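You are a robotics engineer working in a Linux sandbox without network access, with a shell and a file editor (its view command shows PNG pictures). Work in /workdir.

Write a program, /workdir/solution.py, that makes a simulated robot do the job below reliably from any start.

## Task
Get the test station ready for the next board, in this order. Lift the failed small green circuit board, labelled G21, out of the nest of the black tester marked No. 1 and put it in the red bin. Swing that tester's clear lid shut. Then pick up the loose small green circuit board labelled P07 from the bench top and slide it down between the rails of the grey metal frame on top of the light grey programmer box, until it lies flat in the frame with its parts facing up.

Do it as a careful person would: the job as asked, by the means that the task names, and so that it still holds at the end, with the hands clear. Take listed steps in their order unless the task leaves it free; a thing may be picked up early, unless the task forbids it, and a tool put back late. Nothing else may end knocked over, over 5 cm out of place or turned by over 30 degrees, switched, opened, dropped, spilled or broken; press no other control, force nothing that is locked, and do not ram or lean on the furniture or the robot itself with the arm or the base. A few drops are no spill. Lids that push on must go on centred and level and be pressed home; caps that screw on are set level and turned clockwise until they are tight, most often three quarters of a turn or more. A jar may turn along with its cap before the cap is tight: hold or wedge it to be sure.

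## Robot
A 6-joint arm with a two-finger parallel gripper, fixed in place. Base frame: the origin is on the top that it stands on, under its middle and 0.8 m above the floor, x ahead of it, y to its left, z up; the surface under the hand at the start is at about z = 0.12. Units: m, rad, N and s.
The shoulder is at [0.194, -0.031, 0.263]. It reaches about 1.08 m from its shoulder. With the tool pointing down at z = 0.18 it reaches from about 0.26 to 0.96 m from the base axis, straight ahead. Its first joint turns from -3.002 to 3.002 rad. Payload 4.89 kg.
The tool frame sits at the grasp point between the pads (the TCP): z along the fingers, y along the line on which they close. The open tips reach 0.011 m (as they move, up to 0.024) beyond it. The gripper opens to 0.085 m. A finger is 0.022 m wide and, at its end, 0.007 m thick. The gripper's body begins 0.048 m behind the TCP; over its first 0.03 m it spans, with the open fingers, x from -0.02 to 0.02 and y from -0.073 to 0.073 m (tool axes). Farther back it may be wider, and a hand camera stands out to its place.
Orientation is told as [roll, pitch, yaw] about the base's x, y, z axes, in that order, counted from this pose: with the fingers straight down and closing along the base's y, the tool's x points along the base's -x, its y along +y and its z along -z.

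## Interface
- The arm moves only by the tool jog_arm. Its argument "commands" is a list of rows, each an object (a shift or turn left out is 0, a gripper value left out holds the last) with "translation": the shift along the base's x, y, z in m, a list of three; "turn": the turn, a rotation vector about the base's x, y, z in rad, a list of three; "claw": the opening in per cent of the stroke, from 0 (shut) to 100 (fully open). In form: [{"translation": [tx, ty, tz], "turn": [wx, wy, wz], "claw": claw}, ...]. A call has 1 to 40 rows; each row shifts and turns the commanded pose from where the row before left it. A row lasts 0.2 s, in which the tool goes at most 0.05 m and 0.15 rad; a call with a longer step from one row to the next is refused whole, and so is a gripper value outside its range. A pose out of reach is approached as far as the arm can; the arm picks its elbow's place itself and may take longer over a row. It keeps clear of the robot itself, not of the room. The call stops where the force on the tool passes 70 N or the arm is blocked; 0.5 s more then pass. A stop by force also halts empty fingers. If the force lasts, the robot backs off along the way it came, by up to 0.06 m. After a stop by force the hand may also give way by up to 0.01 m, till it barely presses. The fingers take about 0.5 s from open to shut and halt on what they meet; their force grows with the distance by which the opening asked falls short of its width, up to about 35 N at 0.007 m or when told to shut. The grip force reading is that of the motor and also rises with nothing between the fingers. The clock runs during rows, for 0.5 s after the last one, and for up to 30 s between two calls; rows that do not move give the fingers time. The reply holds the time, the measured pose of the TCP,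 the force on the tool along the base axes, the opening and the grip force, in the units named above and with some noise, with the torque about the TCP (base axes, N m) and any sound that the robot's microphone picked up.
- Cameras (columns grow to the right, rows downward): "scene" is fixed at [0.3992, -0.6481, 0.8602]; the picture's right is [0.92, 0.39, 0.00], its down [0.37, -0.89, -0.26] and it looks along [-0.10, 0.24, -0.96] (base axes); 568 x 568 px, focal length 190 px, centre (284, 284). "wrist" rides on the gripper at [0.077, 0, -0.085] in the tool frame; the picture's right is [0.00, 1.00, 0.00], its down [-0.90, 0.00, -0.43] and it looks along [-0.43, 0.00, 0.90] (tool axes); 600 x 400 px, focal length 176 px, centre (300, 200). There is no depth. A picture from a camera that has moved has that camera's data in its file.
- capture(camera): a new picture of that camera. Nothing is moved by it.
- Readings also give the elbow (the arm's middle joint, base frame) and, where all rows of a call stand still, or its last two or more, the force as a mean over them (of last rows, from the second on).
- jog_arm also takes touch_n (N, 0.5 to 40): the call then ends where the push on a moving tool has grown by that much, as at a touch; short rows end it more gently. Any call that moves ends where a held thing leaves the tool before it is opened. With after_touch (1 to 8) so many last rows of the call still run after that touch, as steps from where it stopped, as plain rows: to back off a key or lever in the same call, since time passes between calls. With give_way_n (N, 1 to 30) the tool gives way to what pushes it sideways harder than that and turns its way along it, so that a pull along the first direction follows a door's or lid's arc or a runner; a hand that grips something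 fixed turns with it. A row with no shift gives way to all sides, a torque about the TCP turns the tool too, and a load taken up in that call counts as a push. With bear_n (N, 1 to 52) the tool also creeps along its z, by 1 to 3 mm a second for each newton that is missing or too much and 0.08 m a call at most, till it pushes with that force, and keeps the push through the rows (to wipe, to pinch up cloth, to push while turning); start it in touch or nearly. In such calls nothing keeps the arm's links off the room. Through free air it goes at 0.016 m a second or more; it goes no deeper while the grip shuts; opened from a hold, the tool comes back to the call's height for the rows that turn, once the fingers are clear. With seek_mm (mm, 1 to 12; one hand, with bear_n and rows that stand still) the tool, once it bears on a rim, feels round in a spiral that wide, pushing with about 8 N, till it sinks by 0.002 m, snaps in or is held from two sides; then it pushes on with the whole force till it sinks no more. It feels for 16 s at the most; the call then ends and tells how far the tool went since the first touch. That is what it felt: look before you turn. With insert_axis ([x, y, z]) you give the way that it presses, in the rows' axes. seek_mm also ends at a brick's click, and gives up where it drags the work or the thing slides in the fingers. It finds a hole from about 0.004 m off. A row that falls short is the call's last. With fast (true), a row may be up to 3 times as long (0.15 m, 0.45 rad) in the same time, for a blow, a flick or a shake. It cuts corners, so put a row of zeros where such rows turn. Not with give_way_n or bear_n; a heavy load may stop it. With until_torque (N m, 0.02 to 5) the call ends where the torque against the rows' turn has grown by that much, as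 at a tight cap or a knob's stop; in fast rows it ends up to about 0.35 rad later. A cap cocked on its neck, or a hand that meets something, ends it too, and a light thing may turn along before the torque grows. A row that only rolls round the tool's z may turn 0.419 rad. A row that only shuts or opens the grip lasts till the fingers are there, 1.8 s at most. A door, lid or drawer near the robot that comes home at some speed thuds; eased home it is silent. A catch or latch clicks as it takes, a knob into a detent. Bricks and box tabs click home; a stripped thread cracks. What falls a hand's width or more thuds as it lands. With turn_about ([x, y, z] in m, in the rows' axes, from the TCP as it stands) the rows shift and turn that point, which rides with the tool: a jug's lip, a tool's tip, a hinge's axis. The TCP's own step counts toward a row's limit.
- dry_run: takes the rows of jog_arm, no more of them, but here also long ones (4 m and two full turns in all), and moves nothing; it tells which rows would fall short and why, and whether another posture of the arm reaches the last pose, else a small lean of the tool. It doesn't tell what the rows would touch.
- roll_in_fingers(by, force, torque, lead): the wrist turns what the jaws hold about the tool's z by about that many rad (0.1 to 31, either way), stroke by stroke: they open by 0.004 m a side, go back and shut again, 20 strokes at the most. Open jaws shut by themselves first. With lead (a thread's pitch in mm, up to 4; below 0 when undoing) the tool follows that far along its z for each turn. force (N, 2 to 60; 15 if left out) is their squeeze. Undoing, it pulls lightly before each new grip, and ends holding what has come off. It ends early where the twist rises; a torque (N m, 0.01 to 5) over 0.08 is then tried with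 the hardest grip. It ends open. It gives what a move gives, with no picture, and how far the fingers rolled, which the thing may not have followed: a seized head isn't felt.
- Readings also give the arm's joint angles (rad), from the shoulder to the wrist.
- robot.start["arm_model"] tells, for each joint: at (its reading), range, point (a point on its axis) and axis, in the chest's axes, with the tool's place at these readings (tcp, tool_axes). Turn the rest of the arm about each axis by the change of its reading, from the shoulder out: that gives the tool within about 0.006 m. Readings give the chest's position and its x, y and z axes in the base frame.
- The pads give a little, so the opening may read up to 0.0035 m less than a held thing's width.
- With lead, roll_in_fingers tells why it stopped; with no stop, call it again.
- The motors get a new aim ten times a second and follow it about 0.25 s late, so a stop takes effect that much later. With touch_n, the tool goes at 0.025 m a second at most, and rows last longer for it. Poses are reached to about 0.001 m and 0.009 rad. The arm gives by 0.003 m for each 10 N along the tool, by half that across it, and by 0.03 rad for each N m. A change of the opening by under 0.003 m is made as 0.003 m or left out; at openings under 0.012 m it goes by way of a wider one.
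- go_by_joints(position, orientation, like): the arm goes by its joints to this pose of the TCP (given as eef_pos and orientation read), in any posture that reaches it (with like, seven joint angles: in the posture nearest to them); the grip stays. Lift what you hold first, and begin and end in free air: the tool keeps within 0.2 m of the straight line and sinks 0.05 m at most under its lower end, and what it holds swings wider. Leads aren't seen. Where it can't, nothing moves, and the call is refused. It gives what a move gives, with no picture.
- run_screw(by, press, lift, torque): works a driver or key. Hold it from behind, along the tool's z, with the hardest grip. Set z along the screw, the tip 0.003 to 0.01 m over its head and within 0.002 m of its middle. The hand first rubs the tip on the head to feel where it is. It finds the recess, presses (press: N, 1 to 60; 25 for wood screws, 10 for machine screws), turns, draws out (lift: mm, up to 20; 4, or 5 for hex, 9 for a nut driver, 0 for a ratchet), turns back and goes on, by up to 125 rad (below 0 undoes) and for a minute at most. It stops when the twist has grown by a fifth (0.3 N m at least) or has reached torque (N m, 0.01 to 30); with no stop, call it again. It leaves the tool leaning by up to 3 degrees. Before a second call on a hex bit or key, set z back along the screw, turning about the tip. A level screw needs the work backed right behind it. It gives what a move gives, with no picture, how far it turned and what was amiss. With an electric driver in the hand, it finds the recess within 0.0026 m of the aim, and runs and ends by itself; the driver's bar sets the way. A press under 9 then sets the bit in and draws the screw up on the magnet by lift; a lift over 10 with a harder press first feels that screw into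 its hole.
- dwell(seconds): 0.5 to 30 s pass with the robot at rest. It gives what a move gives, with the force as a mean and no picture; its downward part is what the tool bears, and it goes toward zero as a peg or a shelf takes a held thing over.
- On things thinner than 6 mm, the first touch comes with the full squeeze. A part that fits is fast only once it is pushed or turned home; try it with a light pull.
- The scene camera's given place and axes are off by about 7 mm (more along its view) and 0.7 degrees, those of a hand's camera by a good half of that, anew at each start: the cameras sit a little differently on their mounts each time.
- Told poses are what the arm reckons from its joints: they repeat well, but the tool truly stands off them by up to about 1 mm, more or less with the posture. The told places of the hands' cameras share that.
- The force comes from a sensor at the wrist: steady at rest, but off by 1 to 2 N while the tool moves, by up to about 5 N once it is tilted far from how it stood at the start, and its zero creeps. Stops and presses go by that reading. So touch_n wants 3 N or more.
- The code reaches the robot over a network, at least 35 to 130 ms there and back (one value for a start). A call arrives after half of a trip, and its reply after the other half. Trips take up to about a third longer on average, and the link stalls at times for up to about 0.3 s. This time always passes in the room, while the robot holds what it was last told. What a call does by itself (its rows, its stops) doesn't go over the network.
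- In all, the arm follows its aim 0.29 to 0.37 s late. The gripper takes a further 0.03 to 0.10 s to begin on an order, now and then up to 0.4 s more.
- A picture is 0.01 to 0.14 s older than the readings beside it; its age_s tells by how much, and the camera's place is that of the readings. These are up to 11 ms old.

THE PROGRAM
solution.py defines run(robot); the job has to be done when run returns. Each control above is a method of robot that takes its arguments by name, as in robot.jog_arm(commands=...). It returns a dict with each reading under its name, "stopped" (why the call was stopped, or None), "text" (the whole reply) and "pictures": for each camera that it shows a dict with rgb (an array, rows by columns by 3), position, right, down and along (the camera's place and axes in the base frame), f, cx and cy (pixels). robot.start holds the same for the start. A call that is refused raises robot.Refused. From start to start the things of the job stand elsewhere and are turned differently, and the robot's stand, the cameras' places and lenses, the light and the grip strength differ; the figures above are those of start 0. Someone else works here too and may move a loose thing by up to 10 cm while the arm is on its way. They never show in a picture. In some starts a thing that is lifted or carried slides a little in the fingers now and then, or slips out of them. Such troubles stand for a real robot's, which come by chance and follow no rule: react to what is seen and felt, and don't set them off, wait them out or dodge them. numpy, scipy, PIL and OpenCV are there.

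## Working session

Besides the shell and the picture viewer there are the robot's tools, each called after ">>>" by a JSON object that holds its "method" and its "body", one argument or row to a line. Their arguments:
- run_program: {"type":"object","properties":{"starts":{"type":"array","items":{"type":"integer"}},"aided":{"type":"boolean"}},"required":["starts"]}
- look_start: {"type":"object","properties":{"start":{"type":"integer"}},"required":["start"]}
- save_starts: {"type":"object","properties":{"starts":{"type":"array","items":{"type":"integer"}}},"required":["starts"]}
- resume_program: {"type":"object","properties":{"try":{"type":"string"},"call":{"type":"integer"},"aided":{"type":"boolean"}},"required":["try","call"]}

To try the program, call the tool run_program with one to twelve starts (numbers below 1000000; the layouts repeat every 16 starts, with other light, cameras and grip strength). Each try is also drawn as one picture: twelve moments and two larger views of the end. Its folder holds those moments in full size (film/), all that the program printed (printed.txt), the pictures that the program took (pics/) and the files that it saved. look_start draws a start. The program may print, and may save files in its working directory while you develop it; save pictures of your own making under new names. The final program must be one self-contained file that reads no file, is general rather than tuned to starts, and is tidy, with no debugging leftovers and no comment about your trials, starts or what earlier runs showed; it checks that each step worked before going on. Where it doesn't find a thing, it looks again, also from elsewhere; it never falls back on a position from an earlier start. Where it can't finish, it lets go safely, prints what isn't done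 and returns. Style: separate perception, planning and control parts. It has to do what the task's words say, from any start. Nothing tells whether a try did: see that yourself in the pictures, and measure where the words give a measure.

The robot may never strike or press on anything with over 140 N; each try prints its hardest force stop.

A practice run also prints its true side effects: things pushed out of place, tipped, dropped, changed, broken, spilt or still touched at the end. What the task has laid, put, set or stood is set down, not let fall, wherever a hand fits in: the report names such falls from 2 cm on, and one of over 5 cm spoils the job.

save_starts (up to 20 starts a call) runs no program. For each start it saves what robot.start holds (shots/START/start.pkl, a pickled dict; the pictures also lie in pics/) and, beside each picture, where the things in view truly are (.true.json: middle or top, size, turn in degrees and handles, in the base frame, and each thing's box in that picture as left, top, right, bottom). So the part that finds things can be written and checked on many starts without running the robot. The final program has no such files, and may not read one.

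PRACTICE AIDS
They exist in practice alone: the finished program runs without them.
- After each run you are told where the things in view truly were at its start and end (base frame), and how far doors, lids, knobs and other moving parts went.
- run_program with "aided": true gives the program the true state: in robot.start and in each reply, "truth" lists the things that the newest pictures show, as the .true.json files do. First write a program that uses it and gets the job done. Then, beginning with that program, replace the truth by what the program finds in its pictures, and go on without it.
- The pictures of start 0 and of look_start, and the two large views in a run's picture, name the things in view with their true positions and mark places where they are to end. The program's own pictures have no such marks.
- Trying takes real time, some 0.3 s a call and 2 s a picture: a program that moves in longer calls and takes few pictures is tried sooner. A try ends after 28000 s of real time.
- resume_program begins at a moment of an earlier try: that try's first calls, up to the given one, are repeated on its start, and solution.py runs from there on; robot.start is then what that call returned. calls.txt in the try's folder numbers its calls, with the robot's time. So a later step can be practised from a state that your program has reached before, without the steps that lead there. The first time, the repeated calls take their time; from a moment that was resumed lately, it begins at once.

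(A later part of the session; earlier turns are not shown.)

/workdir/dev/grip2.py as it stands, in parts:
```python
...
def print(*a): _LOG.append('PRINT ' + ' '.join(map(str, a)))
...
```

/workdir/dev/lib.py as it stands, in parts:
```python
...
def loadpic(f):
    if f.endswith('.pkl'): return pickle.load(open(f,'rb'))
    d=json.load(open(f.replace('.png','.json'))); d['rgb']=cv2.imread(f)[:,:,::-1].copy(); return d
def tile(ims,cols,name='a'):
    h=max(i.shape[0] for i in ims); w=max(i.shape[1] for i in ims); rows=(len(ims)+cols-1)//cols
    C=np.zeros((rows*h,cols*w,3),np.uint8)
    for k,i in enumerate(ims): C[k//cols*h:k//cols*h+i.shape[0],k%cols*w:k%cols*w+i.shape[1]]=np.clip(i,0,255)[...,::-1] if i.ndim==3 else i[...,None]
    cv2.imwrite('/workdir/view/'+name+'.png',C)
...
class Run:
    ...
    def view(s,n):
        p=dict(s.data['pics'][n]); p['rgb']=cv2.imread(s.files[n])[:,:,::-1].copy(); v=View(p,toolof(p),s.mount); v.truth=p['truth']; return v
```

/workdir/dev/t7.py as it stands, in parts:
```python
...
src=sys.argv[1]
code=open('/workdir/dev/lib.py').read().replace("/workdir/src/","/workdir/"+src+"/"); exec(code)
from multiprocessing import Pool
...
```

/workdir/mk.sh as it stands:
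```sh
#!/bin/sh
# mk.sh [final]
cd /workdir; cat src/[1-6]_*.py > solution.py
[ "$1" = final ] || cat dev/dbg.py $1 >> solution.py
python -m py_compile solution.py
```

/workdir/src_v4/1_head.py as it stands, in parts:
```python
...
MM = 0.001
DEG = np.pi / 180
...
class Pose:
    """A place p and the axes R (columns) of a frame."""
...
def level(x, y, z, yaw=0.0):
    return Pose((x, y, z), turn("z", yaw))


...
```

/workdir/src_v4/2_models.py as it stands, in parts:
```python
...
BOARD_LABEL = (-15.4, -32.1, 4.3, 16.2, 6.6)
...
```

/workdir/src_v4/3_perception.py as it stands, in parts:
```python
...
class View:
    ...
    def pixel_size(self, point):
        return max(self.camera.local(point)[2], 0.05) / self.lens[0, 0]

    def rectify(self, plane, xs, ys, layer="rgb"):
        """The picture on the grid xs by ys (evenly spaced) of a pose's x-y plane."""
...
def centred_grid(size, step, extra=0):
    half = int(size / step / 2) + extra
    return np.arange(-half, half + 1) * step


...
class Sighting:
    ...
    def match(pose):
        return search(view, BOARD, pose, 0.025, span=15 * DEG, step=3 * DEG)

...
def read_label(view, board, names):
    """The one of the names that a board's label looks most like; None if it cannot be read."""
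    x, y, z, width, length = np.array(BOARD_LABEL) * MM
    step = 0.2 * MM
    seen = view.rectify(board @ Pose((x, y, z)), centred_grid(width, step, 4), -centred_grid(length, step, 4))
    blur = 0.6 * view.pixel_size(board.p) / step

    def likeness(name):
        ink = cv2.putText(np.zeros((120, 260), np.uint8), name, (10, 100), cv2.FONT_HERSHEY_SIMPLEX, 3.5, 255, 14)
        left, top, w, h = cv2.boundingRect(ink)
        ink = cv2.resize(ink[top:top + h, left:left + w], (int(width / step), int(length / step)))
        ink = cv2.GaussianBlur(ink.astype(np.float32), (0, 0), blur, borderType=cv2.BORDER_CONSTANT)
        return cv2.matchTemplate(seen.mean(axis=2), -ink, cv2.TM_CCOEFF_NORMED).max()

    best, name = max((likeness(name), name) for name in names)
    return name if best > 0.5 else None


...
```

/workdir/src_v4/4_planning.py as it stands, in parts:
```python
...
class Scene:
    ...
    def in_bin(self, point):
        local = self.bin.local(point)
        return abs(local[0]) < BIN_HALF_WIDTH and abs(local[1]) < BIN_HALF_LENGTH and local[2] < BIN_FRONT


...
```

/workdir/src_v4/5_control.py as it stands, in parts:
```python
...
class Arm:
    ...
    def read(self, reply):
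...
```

```bash
cd /workdir && sed -n 56,82p runs/046_start93/log.txt | cut -c1-200; cat > dev/t8.py <<'E'
import os
exec(open('/workdir/dev/lib.py').read())
from multiprocessing import Pool
def scores(view, board, names=('G21','P07')):
    x, y, z, width, length = np.array(BOARD_LABEL) * MM
    step = 0.2 * MM
    seen = view.rectify(board @ Pose((x, y, z)), centred_grid(width, step, 4), -centred_grid(length, step, 4))
    blur = 0.6 * view.pixel_size(board.p) / step
    def likeness(name):
        ink = cv2.putText(np.zeros((120, 260), np.uint8), name, (10, 100), cv2.FONT_HERSHEY_SIMPLEX, 3.5, 255, 14)
        left, top, w, h = cv2.boundingRect(ink)
        ink = cv2.resize(ink[top:top + h, left:left + w], (int(width / step), int(length / step)))
        ink = cv2.GaussianBlur(ink.astype(np.float32), (0, 0), blur, borderType=cv2.BORDER_CONSTANT)
        return cv2.matchTemplate(seen.mean(axis=2), -ink, cv2.TM_CCOEFF_NORMED).max()
    return [likeness(n) for n in names]
def one(d):
    out=[]
    try: r=Run(d)
    except Exception as e: return out
    n=None; seen=set()
    for l in open(r.d+'log.txt'):
        m=re.match(r'\s+#(\d+) pic',l)
        if m: n=int(m[1])
        m=re.match(r'read_label\(<(\S+) (\S+) (\S+) yaw (\S+) tilt (\S+)>.*-> (\S+)',l)
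        if m and float(m[5])<1 and (n,m[1][:4]) not in seen:
            seen.add((n,m[1][:4]))
            b=level(float(m[1]),float(m[2]),float(m[3]),float(m[4])*DEG); v=r.view(n)
            t='G21' if r.scene.in_bin(b.p) or abs(b.p[2]-0.142)<0.002 else 'P07'
            s=scores(v,b); out.append((d,n,t,v.pixel_size(b.p)*1000,*s,b.p[2]))
    return out
ds=[os.path.basename(d) for d in sorted(glob.glob('/workdir/runs/04[056]_*'))]
with Pool(8) as p: R=sum(p.map(one,ds),[])
pickle.dump(R,open('/tmp/lab.pkl','wb'))
for lo,hi in ((0,.6),(.6,.8),(.8,1.0),(1.0,1.3),(1.3,1.6),(1.6,2),(2,5)):
  for t in ('G21','P07'):
    S=np.array([(r[4],r[5]) if t=='G21' else (r[5],r[4]) for r in R if r[2]==t and lo<=r[3]<hi]).reshape(-1,2)
    if len(S): 
        m=S[:,0]-S[:,1]; rd=S.max(1)>0.5
        print(lo,hi,t,len(S),'right',(rd&(m>0)).sum(),'wrong',(rd&(m<0)).sum(),'none',(~rd).sum(),'score',np.percentile(S[:,0],[0,10,50]).round(2),'margin',np.percentile(m,[0,10,50]).round(2))
for r in R:
    m=(r[4]-r[5])*(1 if r[2]=='G21' else -1)
    if m<0 and max(r[4:6])>0.45: print(r)
E
python dev/t8.py
```

```text
  #48 t=71.6 n=18 [0.3496, 0.022, 0.0344] [0, 16, 89] F[-0.2, -0.2, -0.3] op 0.0561 
feel(<0.3489 0.0227 0.0340 yaw 89.0 tilt 164.0>, 0.0060) -> 0.0011
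  #49 t=72.6 n=1 [0.3495, 0.0221, 0.0344] [0, 16, 89] F[0.0, -0.5, -0.1] op 0.0677 
  #50 t=74.9 n=8 [0.3485, 0.0223, 0.1898] [0, 16, 89] F[0.0, -0.8, -0.5] op 0.0677 
  #51 pic 
find_bin(218, <0.3494 0.0517 0.0000 yaw -91.0 tilt 0.0>) -> <0.3494 0.0517 0.0000 yaw -91.0 tilt 0.0>
put_in_bin() -> None
  #52 pic 
sight_board(F<0.3501 0.0345 0.0040 yaw -2.7 tilt 0.0>) -> F<0.3509 0.0356 0.0040 yaw -1.1 tilt 0.0>
read_label(<0.3509 0.0356 0.0040 yaw -1.1 tilt 0.0>, [G21, P07]) -> P07
sight_board(F<0.4297 -0.1761 0.0000 yaw -108.0 tilt 0.0>) -> F<0.4287 -0.1761 0.0000 yaw -104.9 tilt 0.0>
read_label(<0.4287 -0.1761 0.0000 yaw -104.9 tilt 0.0>, [G21, P07]) -> P07
sight_board(F<0.3517 0.0369 0.0040 yaw -0.0 tilt 0.0>) -> F<0.3509 0.0356 0.0040 yaw -1.1 tilt 0.0>
read_label(<0.3509 0.0356 0.0040 yaw -1.1 tilt 0.0>, [G21, P07]) -> P07
sight_board(F<0.1447 0.2109 0.0000 yaw -162.0 tilt 0.0>) -> None
sight_board(F<0.1057 0.0039 0.0000 yaw 153.0 tilt 0.0>) -> None
sight_board(F<0.1267 -0.0651 0.0000 yaw 108.0 tilt 0.0>) -> None
sight_board(F<0.5287 -0.1431 0.0000 yaw 180.0 tilt 0.0>) -> None
  #54 t=79.3 n=5 [0.3521, 0.0854, 0.2603] [0, 0, 89] F[0.3, -0.6, -0.4] op 0.0677 
  #55 pic 
sight_board(F<0.3501 0.0345 0.0040 yaw -2.7 tilt 0.0>) -> F<0.3509 0.0356 0.0040 yaw -1.1 tilt 0.0>
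read_label(<0.3509 0.0356 0.0040 yaw -1.1 tilt 0.0>, [G21, P07]) -> G21
find_board(G21) -> F<0.3509 0.0356 0.0040 yaw -1.1 tilt 0.0>
  #56 t=80.6 n=1 [0.3521, 0.0854, 0.2601] [0, 0, 89] F[0.1, -0.6, -0.4] op 0.0235 
  #58 t=87.2 n=29 [0.4628, -0.6971, 0.305] [-32, -17, -80] F[0.8, -0.3, -1.1] op 0.0235 
  #59 t=91.0 n=14 [0.4273, -0.7246, 0.2386] [-32, -17, -80] F[0.6, -0.6, -1.0] op 0.0235 
feel(<0.4261 -0.7244 0.2398 yaw -90.1 tilt 144.5>, 0.0060) -> 0.0017
0.6 0.8 G21 1 right 0 wrong 0 none 1 score [0.46 0.46 0.46] margin [0.23 0.23 0.23]
0.6 0.8 P07 3 right 3 wrong 0 none 0 score [0.83 0.83 0.83] margin [0.6  0.62 0.7 ]
0.8 1.0 G21 25 right 18 wrong 0 none 7 score [0.46 0.49 0.52] margin [0.15 0.17 0.21]
0.8 1.0 P07 38 right 36 wrong 2 none 0 score [0.21 0.81 0.85] margin [-0.3   0.57  0.63]
1.0 1.3 G21 28 right 24 wrong 0 none 4 score [0.32 0.49 0.53] margin [0.17 0.2  0.25]
1.0 1.3 P07 74 right 70 wrong 2 none 2 score [0.2  0.8  0.86] margin [-0.26  0.53  0.63]
1.3 1.6 G21 25 right 14 wrong 0 none 11 score [0.4  0.43 0.51] margin [0.13 0.2  0.25]
1.3 1.6 P07 4 right 4 wrong 0 none 0 score [0.76 0.78 0.84] margin [0.55 0.55 0.59]
1.6 2 G21 21 right 5 wrong 1 none 15 score [0.32 0.35 0.47] margin [-0.06  0.01  0.25]
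1.6 2 P07 6 right 5 wrong 0 none 1 score [0.21 0.48 0.77] margin [-0.26 -0.01  0.42]
2 5 P07 25 right 25 wrong 0 none 0 score [0.62 0.67 0.77] margin [0.18 0.21 0.28]
('045_start78', 128, 'P07', np.float64(1.05104758881264), np.float32(0.5151201), np.float32(0.2567479), np.float64(0.0))
('045_start78', 134, 'P07', np.float64(1.0404593108839126), np.float32(0.48463437), np.float32(0.31927684), np.float64(0.0))
('045_start78', 136, 'P07', np.float64(0.833051240254659), np.float32(0.5025354), np.float32(0.28336203), np.float64(0.0))
('045_start85', 47, 'P07', np.float64(1.6207852590270444), np.float32(0.4715159), np.float32(0.21350047), np.float64(0.132))
('045_start85', 52, 'P07', np.float64(1.0847774299377977), np.float32(0.5715273), np.float32(0.30968973), np.float64(0.132))
('045_start85', 54, 'P07', np.float64(0.8843276650618626), np.float32(0.50378364), np.float32(0.20777974), np.float64(0.132))
('046_start93', 52, 'G21', np.float64(1.7243967882830586), np.float32(0.5327985), np.float32(0.58837336), np.float64(0.004))
```

```bash
cd /workdir && grep -n "PRINT\|pick(\|find_board" runs/045_start78/log.txt runs/045_start85/log.txt | cut -c1-150 | head -40; python - <<'E'
s=open('src/3_perception.py').read()
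a="""    best, name = max((likeness(name), name) for name in names)
    return name if best > 0.5 else None
"""
b="""    (second, _), (best, name) = sorted((likeness(name), name) for name in names)[-2:]
    return name if best > max(0.5, second + 0.12) else None
"""
assert a in s
s=s.replace(a,b).replace('"""The one of the names that a board\'s label looks most like; None if it cannot be read."""','"""The one of the names that a board\'s label clearly looks most like; None if it cannot be read."""')
open('src/3_perception.py','w').write(s)
E
./mk.sh final && python - <<'E'
import ast,re
src=open('/workdir/solution.py').read(); t=ast.parse(src)
names=set()
for n in ast.walk(t):
    if isinstance(n,(ast.FunctionDef,ast.ClassDef)): names.add(n.name)
for n in t.body:
    if isinstance(n,ast.Assign):
        for x in ast.walk(n):
            if isinstance(x,ast.Name) and isinstance(x.ctx,ast.Store): names.add(x.id)
    if isinstance(n,(ast.Import,ast.ImportFrom)):
        for a in n.names: names.add(a.asname or a.name)
print('unused',[n for n in names if len(re.findall(r'\b'+n+r'\b',src))<2])
print('long',[i for i,l in enumerate(src.split('\n')) if len(l)>120], len(src.split('\n')))
print(re.findall(r'open\(|truth|pickle|start \d|earlier|trial',src))
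E
```

```text
runs/045_start78/log.txt:29:find_board(G21) -> F<0.1140 -0.7282 0.1420 yaw 179.6 tilt 0.0>
runs/045_start78/log.txt:48:pick(G21) -> True
runs/045_start78/log.txt:52:PRINT G21: the board slipped out of the fingers
runs/045_start78/log.txt:100:find_board(G21) -> F<0.1472 -0.5930 0.1282 yaw -176.9 tilt 11.5>
runs/045_start78/log.txt:116:PRINT G21: the fingers did not get hold of board G21
runs/045_start78/log.txt:121:find_board(G21) -> F<0.1474 -0.5929 0.1280 yaw -176.8 tilt 10.4>
runs/045_start78/log.txt:137:PRINT G21: the fingers did not get hold of board G21
runs/045_start78/log.txt:142:find_board(G21) -> F<0.1472 -0.5927 0.1279 yaw -176.8 tilt 10.4>
runs/045_start78/log.txt:158:find_board(G21) -> F<0.1391 -0.6033 0.1300 yaw -178.1 tilt 12.9>
runs/045_start78/log.txt:177:pick(G21) -> True
runs/045_start78/log.txt:184:PRINT G21: the board slipped out of the fingers
runs/045_start78/log.txt:191:find_board(G21) -> F<0.4931 -0.1176 -0.0026 yaw -33.7 tilt 5.7>
runs/045_start78/log.txt:192:pick(G21) -> False
runs/045_start78/log.txt:206:find_board(G21) -> F<0.5211 -0.1181 0.0000 yaw -33.6 tilt 0.0>
runs/045_start78/log.txt:227:pick(G21) -> True
runs/045_start78/log.txt:243:find_board(G21) -> F<0.4851 0.0579 0.0040 yaw 28.9 tilt 0.0>
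runs/045_start78/log.txt:265:find_board(P07) -> F<0.3709 -0.2066 -0.0000 yaw 179.7 tilt 0.0>
runs/045_start78/log.txt:287:pick(P07) -> True
runs/045_start78/log.txt:304:find_board(P07) -> F<0.2513 -0.4623 0.2040 yaw -90.2 tilt 0.0>
runs/045_start78/log.txt:306:PRINT The job is done.
runs/045_start85/log.txt:29:find_board(G21) -> F<0.1132 -0.7281 0.1420 yaw 179.9 tilt 0.0>
runs/045_start85/log.txt:48:pick(G21) -> True
runs/045_start85/log.txt:52:PRINT G21: the board slipped out of the fingers
runs/045_start85/log.txt:59:find_board(G21) -> F<0.1226 -0.6193 0.1320 yaw -179.4 tilt 0.0>
runs/045_start85/log.txt:78:pick(G21) -> True
runs/045_start85/log.txt:96:find_board(G21) -> F<0.4893 0.1465 0.0040 yaw -96.0 tilt 0.0>
runs/045_start85/log.txt:118:find_board(P07) -> F<0.3775 -0.1472 -0.0000 yaw 152.9 tilt 0.0>
runs/045_start85/log.txt:140:pick(P07) -> True
runs/045_start85/log.txt:157:find_board(P07) -> F<0.2514 -0.4622 0.2040 yaw -89.6 tilt 0.0>
runs/045_start85/log.txt:159:PRINT The job is done.
unused ['__matmul__', 'run']
long [] 1413
[]
```

>>> {"method": "run_program", "body": {
  "starts": [100,101,102,103,104,105,106,107,108,109,110,111]
}}

```text
start 100: the program ran to its end; ended at 198 s after 138 calls; force stops 0; side effects: none; picture: runs/047_start100/film.png
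truly, at the start (base frame, m): circuit board middle [0.114, -0.728, 0.147], turned 180.0 degrees; reject bin middle [0.308, 0.097, 0.063], turned 86.0 degrees; far tester lid middle [0.3, -0.727, 0.202], turned to 128.0 degrees (shut 0.0, open 128.0); circuit board middle [0.37, -0.241, 0.005], turned 180.0 degrees; programmer nest top [0.251, -0.462, 0.204], turned -90.0 degrees
truly, at the end (base frame, m): reject bin middle [0.308, 0.097, 0.063], turned 86.0 degrees; far tester lid middle [0.134, -0.727, 0.169], turned to -0.0 degrees (shut 0.0, open 128.0); circuit board middle [0.251, -0.461, 0.209], turned -90.0 degrees; programmer nest top [0.251, -0.462, 0.204], turned -90.0 degrees; far tester probe nest middle [0.125, -0.716, 0.129], slid to -0.0 (shut 0.0, open 0.004); thing middle [0.43, -0.322, 0.028], turned 180.0 degrees; tray clamp pad middle [0.232, -0.901, 0.439], slid to -0.0 (shut 0.0, open 0.02)
truly, parts that move: far tester lid turns from 0 (shut) to 128 (open) degrees: 128 at the start, -0 to 128 on the way, -0 at the end; tray clamp pad slides from 0 (shut) to 20 (open) mm: -0 at the start, -0 to -0 on the way, -0 at the end; far tester probe nest slides from 0 (shut) to 4 (open) mm: -0 at the start, -0 to 0.4 on the way, -0 at the end; far tester power switch turns from 0 (shut) to 90 (open) degrees: 90 at the start, 90 to 90 on the way, 90 at the end; near tester lid turns from 0 (shut) to 128 (open) degrees: 128 at the start, 128 to 128 on the way, 128 at the end; programmer power switch turns from 0 (shut) to 90 (open) degrees: 90 at the start, 90 to 90 on the way, 90 at the end; near tester probe nest slides from 0 (shut) to 4 (open) mm: -0 at the start, -0 to -0 on the way, -0 at the end; near tester power switch turns from 0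 (shut) to 90 (open) degrees: 90 at the start, 90 to 90 on the way, 90 at the end
G21: the board slipped out of the fingers
P07: the board slipped out of the fingers
The job is done.

start 101: the program ran to its end; ended at 181 s after 135 calls; force stops 0; side effects: none; picture: runs/047_start101/film.png
truly, at the start (base frame, m): circuit board middle [0.114, -0.728, 0.147], turned 180.0 degrees; reject bin middle [0.505, 0.144, 0.063], turned -11.0 degrees; far tester lid middle [0.3, -0.727, 0.202], turned to 128.0 degrees (shut 0.0, open 128.0); circuit board middle [0.378, -0.146, 0.005], turned 153.0 degrees; programmer nest top [0.251, -0.462, 0.204], turned -90.0 degrees
truly, at the end (base frame, m): circuit board middle [0.494, 0.145, 0.009], turned -100.0 degrees; reject bin middle [0.505, 0.144, 0.063], turned -11.0 degrees; far tester lid middle [0.133, -0.727, 0.169], turned to -0.0 degrees (shut 0.0, open 128.0); circuit board middle [0.251, -0.462, 0.209], turned -90.0 degrees; programmer nest top [0.251, -0.462, 0.204], turned -90.0 degrees; far tester probe nest middle [0.125, -0.716, 0.129], slid to -0.0 (shut 0.0, open 0.004); thing middle [0.43, -0.323, 0.028], turned 180.0 degrees; tray clamp pad middle [0.232, -0.901, 0.439], slid to -0.0 (shut 0.0, open 0.02)
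truly, parts that move: far tester lid turns from 0 (shut) to 128 (open) degrees: 128 at the start, -0 to 128 on the way, -0 at the end; tray clamp pad slides from 0 (shut) to 20 (open) mm: -0 at the start, -0 to -0 on the way, -0 at the end; far tester probe nest slides from 0 (shut) to 4 (open) mm: -0 at the start, -0 to 0.4 on the way, -0 at the end; far tester power switch turns from 0 (shut) to 90 (open) degrees: 90 at the start, 90 to 90 on the way, 90 at the end; programmer power switch turns from 0 (shut) to 90 (open) degrees: 90 at the start, 90 to 90 on the way, 90 at the end; near tester lid turns from 0 (shut) to 128 (open) degrees: 128 at the start, 128 to 128 on the way, 128 at the end; near tester probe nest slides from 0 (shut) to 4 (open) mm: -0 at the start, -0 to -0 on the way, -0 at the end; far tester start button slides from 0 (shut) to 4 (open) mm: -0 at the start, -0 to -0 on the way, -0 at the end
G21: the board slipped out of the fingers
G21: the board slipped out of the fingers
The job is done.

start 102: the program ran to its end; ended at 141 s after 104 calls; force stops 0; side effects: none; picture: runs/047_start102/film.png
truly, at the start (base frame, m): circuit board middle [0.114, -0.778, 0.147], turned 180.0 degrees; reject bin middle [0.484, -0.047, 0.063], turned 51.0 degrees; far tester lid middle [0.3, -0.777, 0.202], turned to 128.0 degrees (shut 0.0, open 128.0); circuit board middle [0.387, -0.236, 0.005], turned -96.0 degrees; programmer nest top [0.251, -0.512, 0.204], turned -90.0 degrees; programmer power switch middle [0.235, -0.316, 0.103], turned to 90.0 degrees (shut 0.0, open 90.0)
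truly, at the end (base frame, m): reject bin middle [0.484, -0.047, 0.063], turned 51.0 degrees; far tester lid middle [0.134, -0.777, 0.169], turned to -0.0 degrees (shut 0.0, open 128.0); circuit board middle [0.251, -0.511, 0.209], turned -89.0 degrees; programmer nest top [0.251, -0.512, 0.204], turned -90.0 degrees; far tester probe nest middle [0.125, -0.766, 0.129], slid to -0.0 (shut 0.0, open 0.004); thing middle [0.43, -0.372, 0.028], turned 180.0 degrees; tray clamp pad middle [0.232, -0.951, 0.439], slid to -0.0 (shut 0.0, open 0.02)
truly, parts that move: far tester lid turns from 0 (shut) to 128 (open) degrees: 128 at the start, -0 to 128 on the way, -0 at the end; programmer power switch turns from 0 (shut) to 90 (open) degrees: 90 at the start, 90 to 90 on the way, 90 at the end; far tester probe nest slides from 0 (shut) to 4 (open) mm: -0 at the start, -0 to 0.6 on the way, -0 at the end; turner jaw switch turns from 0 (shut) to 90 (open) degrees: 0 at the start, 0 to 0 on the way, 0 at the end; far tester power switch turns from 0 (shut) to 90 (open) degrees: 90 at the start, 90 to 90 on the way, 90 at the end; tray clamp pad slides from 0 (shut) to 20 (open) mm: -0 at the start, -0 to -0 on the way, -0 at the end; near tester lid turns from 0 (shut) to 128 (open) degrees: 128 at the start, 128 to 128 on the way, 128 at the end; far tester start button slides from 0 (shut) to 4 (open) mm: -0 at the start, -0 to -0 on the way, -0 at the end
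The job is done.

start 103: the program ran to its end; ended at 186 s after 150 calls; force stops 0; side effects: none; picture: runs/047_start103/film.png
truly, at the start (base frame, m): circuit board middle [0.114, -0.728, 0.147], turned 180.0 degrees; reject bin middle [0.455, 0.033, 0.063], turned -118.0 degrees; far tester lid middle [0.3, -0.727, 0.202], turned to 128.0 degrees (shut 0.0, open 128.0); circuit board middle [0.388, -0.19, 0.005], turned -157.0 degrees; programmer nest top [0.251, -0.462, 0.204], turned -90.0 degrees
truly, at the end (base frame, m): reject bin middle [0.455, 0.033, 0.063], turned -118.0 degrees; far tester lid middle [0.134, -0.727, 0.169], turned to -0.0 degrees (shut 0.0, open 128.0); circuit board middle [0.251, -0.462, 0.209], turned -89.0 degrees; programmer nest top [0.251, -0.462, 0.204], turned -90.0 degrees; far tester probe nest middle [0.125, -0.716, 0.129], slid to -0.0 (shut 0.0, open 0.004); tray clamp pad middle [0.232, -0.901, 0.439], slid to -0.0 (shut 0.0, open 0.02)
truly, parts that move: far tester lid turns from 0 (shut) to 128 (open) degrees: 128 at the start, -0 to 128 on the way, -0 at the end; tray clamp pad slides from 0 (shut) to 20 (open) mm: -0 at the start, -0 to -0 on the way, -0 at the end; far tester probe nest slides from 0 (shut) to 4 (open) mm: -0 at the start, -0 to 0.4 on the way, -0 at the end; programmer power switch turns from 0 (shut) to 90 (open) degrees: 90 at the start, 90 to 90 on the way, 90 at the end; far tester power switch turns from 0 (shut) to 90 (open) degrees: 90 at the start, 90 to 90 on the way, 90 at the end; near tester lid turns from 0 (shut) to 128 (open) degrees: 128 at the start, 128 to 128 on the way, 128 at the end; near tester probe nest slides from 0 (shut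) to 4 (open) mm: -0 at the start, -0 to -0 on the way, -0 at the end; far tester start button slides from 0 (shut) to 4 (open) mm: -0 at the start, -0 to -0 on the way, -0 at the end
G21: the board slipped out of the fingers
P07: board P07 is not where it was seen
P07: the board slipped out of the fingers
The job is done.

start 104: the program ran to its end; ended at 151 s after 98 calls; force stops 0; side effects: none; picture: runs/047_start104/film.png
truly, at the start (base frame, m): circuit board middle [0.114, -0.728, 0.147], turned 180.0 degrees; reject bin middle [0.296, 0.084, 0.063], turned -179.0 degrees; far tester lid middle [0.3, -0.727, 0.202], turned to 128.0 degrees (shut 0.0, open 128.0); circuit board middle [0.366, -0.185, 0.005], turned 46.0 degrees; programmer nest top [0.251, -0.462, 0.204], turned -90.0 degrees
truly, at the end (base frame, m): circuit board middle [0.284, 0.108, 0.009], turned -89.0 degrees; reject bin middle [0.296, 0.084, 0.063], turned -178.0 degrees; far tester lid middle [0.134, -0.727, 0.169], turned to -0.0 degrees (shut 0.0, open 128.0); circuit board middle [0.251, -0.461, 0.209], turned -90.0 degrees; programmer nest top [0.251, -0.462, 0.204], turned -90.0 degrees; far tester probe nest middle [0.125, -0.716, 0.129], slid to -0.0 (shut 0.0, open 0.004); thing middle [0.43, -0.322, 0.028], turned 180.0 degrees; tray clamp pad middle [0.232, -0.901, 0.439], slid to -0.0 (shut 0.0, open 0.02)
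truly, parts that move: far tester lid turns from 0 (shut) to 128 (open) degrees: 128 at the start, -0 to 128 on the way, -0 at the end; tray clamp pad slides from 0 (shut) to 20 (open) mm: -0 at the start, -0 to -0 on the way, -0 at the end; far tester probe nest slides from 0 (shut) to 4 (open) mm: -0 at the start, -0 to -0 on the way, -0 at the end; programmer power switch turns from 0 (shut) to 90 (open) degrees: 90 at the start, 90 to 90 on the way, 90 at the end; far tester power switch turns from 0 (shut) to 90 (open) degrees: 90 at the start, 90 to 90 on the way, 90 at the end; near tester lid turns from 0 (shut) to 128 (open) degrees: 128 at the start, 128 to 128 on the way, 128 at the end; far tester start button slides from 0 (shut) to 4 (open) mm: -0 at the start, -0 to -0 on the way, -0 at the end; far tester reset button slides from 0 (shut) to 4 (open) mm: -0 at the start, -0 to -0 on the way, -0 at the end
The job is done.

start 105: the program ran to its end; ended at 193 s after 140 calls; force stops 0; side effects: none; picture: runs/047_start105/film.png
truly, at the start (base frame, m): circuit board middle [0.164, -0.728, 0.147], turned 180.0 degrees; reject bin middle [0.56, -0.029, 0.063], turned 89.0 degrees; far tester lid middle [0.35, -0.727, 0.202], turned to 128.0 degrees (shut 0.0, open 128.0); circuit board middle [0.432, -0.198, 0.005], turned 35.0 degrees; programmer nest top [0.301, -0.462, 0.204], turned -90.0 degrees; programmer power switch middle [0.285, -0.266, 0.103], turned to 90.0 degrees (shut 0.0, open 90.0); thing middle [0.425, -0.322, 0.028], turned 180.0 degrees; thing middle [0.48, -0.322, 0.028], turned 180.0 degrees; thing middle [0.535, -0.322, 0.028], turned 180.0 degrees
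truly, at the end (base frame, m): reject bin middle [0.56, -0.029, 0.063], turned 89.0 degrees; far tester lid middle [0.184, -0.727, 0.169], turned to -0.0 degrees (shut 0.0, open 128.0); circuit board middle [0.302, -0.462, 0.209], turned -90.0 degrees; programmer nest top [0.301, -0.462, 0.204], turned -90.0 degrees; far tester probe nest middle [0.175, -0.716, 0.129], slid to -0.0 (shut 0.0, open 0.004); thing middle [0.48, -0.322, 0.028], turned 180.0 degrees; tray clamp pad middle [0.282, -0.901, 0.439], slid to -0.0 (shut 0.0, open 0.02)
truly, parts that move: far tester lid turns from 0 (shut) to 128 (open) degrees: 128 at the start, -0 to 128 on the way, -0 at the end; programmer power switch turns from 0 (shut) to 90 (open) degrees: 90 at the start, 90 to 90 on the way, 90 at the end; far tester probe nest slides from 0 (shut) to 4 (open) mm: -0 at the start, -0 to 0.4 on the way, -0 at the end; tray clamp pad slides from 0 (shut) to 20 (open) mm: -0 at the start, -0 to -0 on the way, -0 at the end; far tester power switch turns from 0 (shut) to 90 (open) degrees: 90 at the start, 90 to 90 on the way, 90 at the end; near tester lid turns from 0 (shut) to 128 (open) degrees: 128 at the start, 128 to 128 on the way, 128 at the end; far tester start button slides from 0 (shut) to 4 (open) mm: -0 at the start, -0 to -0 on the way, -0 at the end; far tester reset button slides from 0 (shut) to 4 (open) mm: -0 at the start, -0 to -0 on the way, -0 at the end
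G21: the board slipped out of the fingers
G21: the board slipped out of the fingers
G21: it fell into its place and was not set down
P07: the board slipped out of the fingers
The job is done.

start 106: the program ran to its end; ended at 141 s after 96 calls; force stops 0; side effects: none; picture: runs/047_start106/film.png
truly, at the start (base frame, m): circuit board middle [0.164, -0.728, 0.147], turned 180.0 degrees; reject bin middle [0.451, 0.055, 0.063], turned -92.0 degrees; far tester lid middle [0.35, -0.727, 0.202], turned to 128.0 degrees (shut 0.0, open 128.0); circuit board middle [0.44, -0.155, 0.005], turned 3.0 degrees; programmer nest top [0.301, -0.462, 0.204], turned -90.0 degrees
truly, at the end (base frame, m): reject bin middle [0.451, 0.055, 0.063], turned -92.0 degrees; far tester lid middle [0.184, -0.727, 0.169], turned to -0.0 degrees (shut 0.0, open 128.0); circuit board middle [0.301, -0.461, 0.209], turned -89.0 degrees; programmer nest top [0.301, -0.462, 0.204], turned -90.0 degrees; far tester probe nest middle [0.175, -0.716, 0.129], slid to -0.0 (shut 0.0, open 0.004); thing middle [0.48, -0.322, 0.028], turned 180.0 degrees; tray clamp pad middle [0.282, -0.901, 0.439], slid to -0.0 (shut 0.0, open 0.02)
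truly, parts that move: far tester lid turns from 0 (shut) to 128 (open) degrees: 128 at the start, -0 to 128 on the way, -0 at the end; far tester probe nest slides from 0 (shut) to 4 (open) mm: -0 at the start, -0 to -0 on the way, -0 at the end; tray clamp pad slides from 0 (shut) to 20 (open) mm: -0 at the start, -0 to -0 on the way, -0 at the end; far tester power switch turns from 0 (shut) to 90 (open) degrees: 90 at the start, 90 to 90 on the way, 90 at the end; programmer power switch turns from 0 (shut) to 90 (open) degrees: 90 at the start, 90 to 90 on the way, 90 at the end; near tester lid turns from 0 (shut) to 128 (open) degrees: 128 at the start, 128 to 128 on the way, 128 at the end; near tester probe nest slides from 0 (shut) to 4 (open) mm: -0 at the start, -0 to -0 on the way, -0 at the end; far tester start button slides from 0 (shut) to 4 (open) mm: -0 at the start, -0 to -0 on the way, -0 at the end
The job is done.

start 107: the program ran to its end; ended at 158 s after 105 calls; force stops 0; side effects: none; picture: runs/047_start107/film.png
truly, at the start (base frame, m): circuit board middle [0.114, -0.778, 0.147], turned 180.0 degrees; reject bin middle [0.324, -0.049, 0.063], turned -39.0 degrees; far tester lid middle [0.3, -0.777, 0.202], turned to 128.0 degrees (shut 0.0, open 128.0); circuit board middle [0.37, -0.253, 0.005], turned 180.0 degrees; programmer nest top [0.251, -0.512, 0.204], turned -90.0 degrees; programmer power switch middle [0.235, -0.316, 0.103], turned to 90.0 degrees (shut 0.0, open 90.0); programmer write button middle [0.145, -0.321, 0.103], slid to -0.0 (shut 0.0, open 0.004)
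truly, at the end (base frame, m): circuit board middle [0.312, -0.037, 0.009], turned -129.0 degrees; reject bin middle [0.324, -0.049, 0.063], turned -39.0 degrees; far tester lid middle [0.134, -0.777, 0.169], turned to -0.0 degrees (shut 0.0, open 128.0); circuit board middle [0.25, -0.512, 0.209], turned -89.0 degrees; programmer nest top [0.251, -0.512, 0.204], turned -90.0 degrees; far tester probe nest middle [0.125, -0.766, 0.129], slid to -0.0 (shut 0.0, open 0.004); thing middle [0.375, -0.372, 0.028], turned 180.0 degrees; thing middle [0.43, -0.372, 0.028], turned 180.0 degrees; tray clamp pad middle [0.232, -0.951, 0.439], slid to -0.0 (shut 0.0, open 0.02)
truly, parts that move: far tester lid turns from 0 (shut) to 128 (open) degrees: 128 at the start, -0 to 128 on the way, -0 at the end; programmer power switch turns from 0 (shut) to 90 (open) degrees: 90 at the start, 90 to 90 on the way, 90 at the end; programmer write button slides from 0 (shut) to 4 (open) mm: -0 at the start, -0 to -0 on the way, -0 at the end; far tester probe nest slides from 0 (shut) to 4 (open) mm: -0 at the start, -0 to -0 on the way, -0 at the end; turner jaw switch turns from 0 (shut) to 90 (open) degrees: 0 at the start, 0 to 0 on the way, 0 at the end; far tester power switch turns from 0 (shut) to 90 (open) degrees: 90 at the start, 90 to 90 on the way, 90 at the end; tray clamp pad slides from 0 (shut) to 20 (open) mm: -0 at the start, -0 to -0 on the way, -0 at the end; near tester lid turns from 0 (shut) to 128 (open) degrees: 128 at the start, 128 to 128 on the way, 128 at the end
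The job is done.

start 108: the program ran to its end; ended at 175 s after 133 calls; force stops 0; side effects: none; picture: runs/047_start108/film.png
truly, at the start (base frame, m): circuit board middle [0.064, -0.728, 0.147], turned 180.0 degrees; reject bin middle [0.47, -0.031, 0.063], turned -179.0 degrees; far tester lid middle [0.25, -0.727, 0.202], turned to 128.0 degrees (shut 0.0, open 128.0); circuit board middle [0.32, -0.231, 0.005], turned 180.0 degrees; programmer nest top [0.201, -0.462, 0.204], turned -90.0 degrees; programmer power switch middle [0.185, -0.266, 0.103], turned to 90.0 degrees (shut 0.0, open 90.0)
truly, at the end (base frame, m): circuit board middle [0.488, -0.03, 0.009], turned 92.0 degrees; reject bin middle [0.47, -0.031, 0.063], turned -178.0 degrees; far tester lid middle [0.084, -0.727, 0.169], turned to -0.0 degrees (shut 0.0, open 128.0); circuit board middle [0.201, -0.463, 0.209], turned -90.0 degrees; programmer nest top [0.201, -0.462, 0.204], turned -90.0 degrees; far tester probe nest middle [0.075, -0.716, 0.129], slid to -0.0 (shut 0.0, open 0.004); thing middle [0.325, -0.322, 0.028], turned 180.0 degrees; thing middle [0.38, -0.322, 0.028], turned 180.0 degrees
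truly, parts that move: far tester lid turns from 0 (shut) to 128 (open) degrees: 128 at the start, -0 to 128 on the way, -0 at the end; programmer power switch turns from 0 (shut) to 90 (open) degrees: 90 at the start, 90 to 90 on the way, 90 at the end; far tester probe nest slides from 0 (shut) to 4 (open) mm: -0 at the start, -0 to -0 on the way, -0 at the end; near tester lid turns from 0 (shut) to 128 (open) degrees: 128 at the start, 128 to 128 on the way, 128 at the end; far tester power switch turns from 0 (shut) to 90 (open) degrees: 90 at the start, 90 to 90 on the way, 90 at the end; far tester start button slides from 0 (shut) to 4 (open) mm: -0 at the start, -0 to -0 on the way, -0 at the end; far tester reset button slides from 0 (shut) to 4 (open) mm: -0 at the start, -0 to -0 on the way, -0 at the end; air shut-off lever turns from 0 (shut) to 90 (open) degrees: 0 at the start, 0 to 0 on the way, 0 at the end
P07: the board slipped out of the fingers
P07: the board slipped out of the fingers
The job is done.

start 109: the program ran to its end; ended at 150 s after 103 calls; force stops 0; side effects: none; picture: runs/047_start109/film.png
truly, at the start (base frame, m): circuit board middle [0.164, -0.728, 0.147], turned 180.0 degrees; reject bin middle [0.35, 0.052, 0.063], turned -91.0 degrees; far tester lid middle [0.35, -0.727, 0.202], turned to 128.0 degrees (shut 0.0, open 128.0); circuit board middle [0.429, -0.176, 0.005], turned -105.0 degrees; programmer nest top [0.301, -0.462, 0.204], turned -90.0 degrees
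truly, at the end (base frame, m): reject bin middle [0.35, 0.052, 0.063], turned -91.0 degrees; far tester lid middle [0.183, -0.727, 0.169], turned to -0.0 degrees (shut 0.0, open 128.0); circuit board middle [0.3, -0.462, 0.209], turned -90.0 degrees; programmer nest top [0.301, -0.462, 0.204], turned -90.0 degrees; far tester probe nest middle [0.175, -0.716, 0.129], slid to -0.0 (shut 0.0, open 0.004); thing middle [0.48, -0.323, 0.028], turned 180.0 degrees; tray clamp pad middle [0.282, -0.901, 0.439], slid to -0.0 (shut 0.0, open 0.02)
truly, parts that move: far tester lid turns from 0 (shut) to 128 (open) degrees: 128 at the start, -0 to 128 on the way, -0 at the end; far tester probe nest slides from 0 (shut) to 4 (open) mm: -0 at the start, -0 to -0 on the way, -0 at the end; tray clamp pad slides from 0 (shut) to 20 (open) mm: -0 at the start, -0 to -0 on the way, -0 at the end; programmer power switch turns from 0 (shut) to 90 (open) degrees: 90 at the start, 90 to 90 on the way, 90 at the end; programmer write button slides from 0 (shut) to 4 (open) mm: -0 at the start, -0 to -0 on the way, -0 at the end; far tester power switch turns from 0 (shut) to 90 (open) degrees: 90 at the start, 90 to 90 on the way, 90 at the end; near tester lid turns from 0 (shut) to 128 (open) degrees: 128 at the start, 128 to 128 on the way, 128 at the end; near tester probe nest slides from 0 (shut) to 4 (open) mm: -0 at the start, -0 to -0 on the way, -0 at the end
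The job is done.

start 110: the program ran to its end; ended at 158 s after 115 calls; force stops 0; side effects: none; picture: runs/047_start110/film.png
truly, at the start (base frame, m): circuit board middle [0.114, -0.728, 0.147], turned 180.0 degrees; reject bin middle [0.477, 0.068, 0.063], turned 118.0 degrees; far tester lid middle [0.3, -0.727, 0.202], turned to 128.0 degrees (shut 0.0, open 128.0); circuit board middle [0.37, -0.206, 0.005], turned 180.0 degrees; programmer nest top [0.251, -0.462, 0.204], turned -90.0 degrees
truly, at the end (base frame, m): circuit board middle [0.489, 0.054, 0.009], turned 29.0 degrees; reject bin middle [0.477, 0.068, 0.063], turned 118.0 degrees; far tester lid middle [0.133, -0.727, 0.169], turned to -0.0 degrees (shut 0.0, open 128.0); circuit board middle [0.251, -0.462, 0.209], turned -90.0 degrees; programmer nest top [0.251, -0.462, 0.204], turned -90.0 degrees; far tester probe nest middle [0.125, -0.716, 0.129], slid to -0.0 (shut 0.0, open 0.004); thing middle [0.43, -0.323, 0.028], turned 180.0 degrees; tray clamp pad middle [0.232, -0.901, 0.439], slid to -0.0 (shut 0.0, open 0.02)
truly, parts that move: far tester lid turns from 0 (shut) to 128 (open) degrees: 128 at the start, -0 to 128 on the way, -0 at the end; tray clamp pad slides from 0 (shut) to 20 (open) mm: -0 at the start, -0 to -0 on the way, -0 at the end; far tester probe nest slides from 0 (shut) to 4 (open) mm: -0 at the start, -0 to -0 on the way, -0 at the end; far tester power switch turns from 0 (shut) to 90 (open) degrees: 90 at the start, 90 to 90 on the way, 90 at the end; near tester lid turns from 0 (shut) to 128 (open) degrees: 128 at the start, 128 to 128 on the way, 128 at the end; programmer power switch turns from 0 (shut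) to 90 (open) degrees: 90 at the start, 90 to 90 on the way, 90 at the end; near tester probe nest slides from 0 (shut) to 4 (open) mm: -0 at the start, -0 to -0 on the way, -0 at the end; far tester start button slides from 0 (shut) to 4 (open) mm: -0 at the start, -0 to -0 on the way, -0 at the end
P07: board P07 is not where it was seen
The job is done.

start 111: the program ran to its end; ended at 160 s after 118 calls; force stops 0; side effects: none; picture: runs/047_start111/film.png
truly, at the start (base frame, m): circuit board middle [0.164, -0.728, 0.147], turned 180.0 degrees; reject bin middle [0.57, 0.092, 0.063], turned 24.0 degrees; far tester lid middle [0.35, -0.727, 0.202], turned to 128.0 degrees (shut 0.0, open 128.0); circuit board middle [0.42, -0.23, 0.005], turned 180.0 degrees; programmer nest top [0.301, -0.462, 0.204], turned -90.0 degrees; tray clamp pad middle [0.282, -0.901, 0.439], slid to -0.0 (shut 0.0, open 0.02); far tester probe nest middle [0.175, -0.716, 0.129], slid to -0.0 (shut 0.0, open 0.004)
truly, at the end (base frame, m): circuit board middle [0.601, 0.045, 0.009], turned -88.0 degrees; reject bin middle [0.57, 0.092, 0.063], turned 24.0 degrees; far tester lid middle [0.184, -0.727, 0.169], turned to -0.0 degrees (shut 0.0, open 128.0); circuit board middle [0.301, -0.463, 0.209], turned -90.0 degrees; programmer nest top [0.301, -0.462, 0.204], turned -90.0 degrees; far tester probe nest middle [0.175, -0.716, 0.129], slid to -0.0 (shut 0.0, open 0.004); tray clamp pad middle [0.282, -0.901, 0.439], slid to -0.0 (shut 0.0, open 0.02)
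truly, parts that move: far tester lid turns from 0 (shut) to 128 (open) degrees: 128 at the start, -0 to 128 on the way, -0 at the end; tray clamp pad slides from 0 (shut) to 20 (open) mm: -0 at the start, -0 to -0 on the way, -0 at the end; far tester probe nest slides from 0 (shut) to 4 (open) mm: -0 at the start, -0 to -0 on the way, -0 at the end; far tester power switch turns from 0 (shut) to 90 (open) degrees: 90 at the start, 90 to 90 on the way, 90 at the end; programmer power switch turns from 0 (shut) to 90 (open) degrees: 90 at the start, 90 to 90 on the way, 90 at the end; near tester lid turns from 0 (shut) to 128 (open) degrees: 128 at the start, 128 to 128 on the way, 128 at the end; near tester probe nest slides from 0 (shut) to 4 (open) mm: -0 at the start, -0 to -0 on the way, -0 at the end; far tester start button slides from 0 (shut) to 4 (open) mm: -0 at the start, -0 to -0 on the way, -0 at the end
G21: the board slipped out of the fingers
G21: the board slipped out of the fingers
G21: it fell into its place and was not set down
The job is done.
```

```bash
cd /workdir && ls runs/047_start105 runs/047_start105/pics | head -70; sed -n 36,90p runs/047_start105/calls.txt | cut -c1-220; echo; sed -n 30,85p runs/047_start111/calls.txt | cut -c1-220
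```

```text
runs/047_start105:
calls.txt
film
film.png
pics
printed.txt
solution.py

runs/047_start105/pics:
000_scene.json
000_scene.png
000_wrist.json
000_wrist.png
001_wrist.json
001_wrist.png
004_wrist.json
004_wrist.png
008_wrist.json
008_wrist.png
011_wrist.json
011_wrist.png
016_wrist.json
016_wrist.png
020_wrist.json
020_wrist.png
024_wrist.json
024_wrist.png
027_wrist.json
027_wrist.png
031_wrist.json
031_wrist.png
032_wrist.json
032_wrist.png
038_wrist.json
038_wrist.png
040_wrist.json
040_wrist.png
047_wrist.json
047_wrist.png
060_wrist.json
060_wrist.png
063_wrist.json
063_wrist.png
069_wrist.json
069_wrist.png
072_wrist.json
072_wrist.png
079_wrist.json
079_wrist.png
083_wrist.json
083_wrist.png
089_wrist.json
089_wrist.png
109_wrist.json
109_wrist.png
114_wrist.json
114_wrist.png
117_wrist.json
117_wrist.png
119_wrist.json
119_wrist.png
126_wrist.json
126_wrist.png
135_wrist.json
135_wrist.png
139_wrist.json
139_wrist.png
142_wrist.json
142_wrist.png
144_wrist.json
36 50.9 s jog_arm
37 52.1 s jog_arm
38 53.9 s jog_arm
39 53.9 s capture
40 54.4 s dry_run
41 56.1 s jog_arm
42 56.2 s dry_run
43 59.2 s jog_arm
44 59.5 s dry_run
45 61.2 s jog_arm
46 62.2 s jog_arm
47 63.3 s jog_arm
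48 64.7 s jog_arm
49 64.8 s capture
50 67.3 s dry_run
51 69.0 s jog_arm
52 69.1 s capture
53 71.3 s dry_run
54 72.5 s jog_arm
55 74.6 s jog_arm
56 75.6 s jog_arm
57 75.6 s capture
58 77.1 s jog_arm
59 77.2 s capture
60 78.5 s jog_arm
61 81.2 s jog_arm
62 82.2 s jog_arm
63 83.3 s jog_arm
64 85.1 s jog_arm
65 85.2 s capture
66 85.7 s dry_run
67 91.9 s jog_arm
68 92.0 s capture
69 93.8 s jog_arm
70 94.8 s jog_arm
71 95.9 s jog_arm
72 97.2 s jog_arm
73 97.3 s capture
74 98.7 s jog_arm
75 98.8 s dry_run
76 105.9 s jog_arm
77 109.9 s jog_arm
78 111.3 s jog_arm
79 118.2 s jog_arm
80 119.2 s jog_arm
81 120.2 s jog_arm
82 121.1 s jog_arm
83 122.1 s jog_arm
84 123.0 s jog_arm
85 124.0 s jog_arm
86 125.6 s jog_arm
87 127.1 s jog_arm
88 127.2 s dry_run
89 131.4 s jog_arm
90 131.5 s capture

30 44.2 s jog_arm
31 44.3 s capture
32 45.8 s jog_arm
33 45.9 s capture
34 47.4 s jog_arm
35 49.9 s jog_arm
36 50.9 s jog_arm
37 52.0 s jog_arm
38 53.7 s jog_arm
39 53.8 s capture
40 54.3 s dry_run
41 56.0 s jog_arm
42 56.1 s dry_run
43 58.9 s jog_arm
44 59.1 s dry_run
45 60.8 s jog_arm
46 61.7 s jog_arm
47 62.9 s jog_arm
48 64.2 s jog_arm
49 64.3 s capture
50 65.8 s dry_run
51 67.0 s jog_arm
52 68.5 s jog_arm
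53 69.4 s jog_arm
54 69.5 s capture
55 70.0 s dry_run
56 70.9 s jog_arm
57 72.2 s jog_arm
58 73.1 s jog_arm
59 73.2 s capture
60 74.6 s jog_arm
61 74.7 s capture
62 76.0 s jog_arm
63 78.8 s jog_arm
64 79.7 s jog_arm
65 80.8 s jog_arm
66 82.5 s jog_arm
67 82.6 s capture
68 83.2 s dry_run
69 87.0 s jog_arm
70 88.0 s jog_arm
71 89.0 s jog_arm
72 90.4 s jog_arm
73 90.5 s capture
74 93.5 s jog_arm
75 93.7 s dry_run
76 99.2 s jog_arm
77 103.2 s jog_arm
78 104.3 s jog_arm
79 111.2 s jog_arm
80 112.1 s jog_arm
81 113.1 s jog_arm
82 114.0 s jog_arm
83 114.9 s jog_arm
84 115.8 s jog_arm
85 116.7 s jog_arm
```

```bash
cd /workdir && cat > dev/t9.py <<'E'
import os
exec(open('/workdir/dev/lib.py').read())
ims=[]
for d in sorted(glob.glob('/workdir/runs/'+sys.argv[1]+'_*')):
    fs=[f for f in sorted(glob.glob(d+'/pics/*_wrist.png')) if '/000_' not in f]
    calls=[l.split() for l in open(d+'/calls.txt') if 'capture' in l]
    ts=[float(c[1]) for c in calls]
    k=int(np.argmax(np.diff(ts)[8:]))+8     # last picture before the lid
    p=loadpic(fs[k]); im=p['rgb'][:230,150:450].copy()
    cv2.putText(im,d[-3:],(5,18),cv2.FONT_HERSHEY_SIMPLEX,.6,(255,255,0),2); ims.append(im)
    if d[-3:] in sys.argv[2:]:
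        for j in range(k-2,k+1): q=loadpic(fs[j]); print(d[-3:],ts[j],np.round(q['position'],3),np.round(q['along'],2))
tile(ims,4,'bins')
E
python dev/t9.py 047 105 111
```

```text
105 85.2 [ 0.238 -0.321  0.339] [ 0.18 -0.41 -0.89]
105 92.0 [ 0.586 -0.102  0.289] [ 0.02  0.24 -0.97]
105 97.3 [ 0.587 -0.1    0.3  ] [ 0.01  0.23 -0.97]
111 74.7 [ 0.273 -0.258  0.329] [ 0.11 -0.45 -0.89]
111 82.6 [ 0.272 -0.258  0.33 ] [ 0.11 -0.45 -0.88]
111 90.5 [0.49  0.042 0.405] [ 0.17  0.06 -0.98]
```

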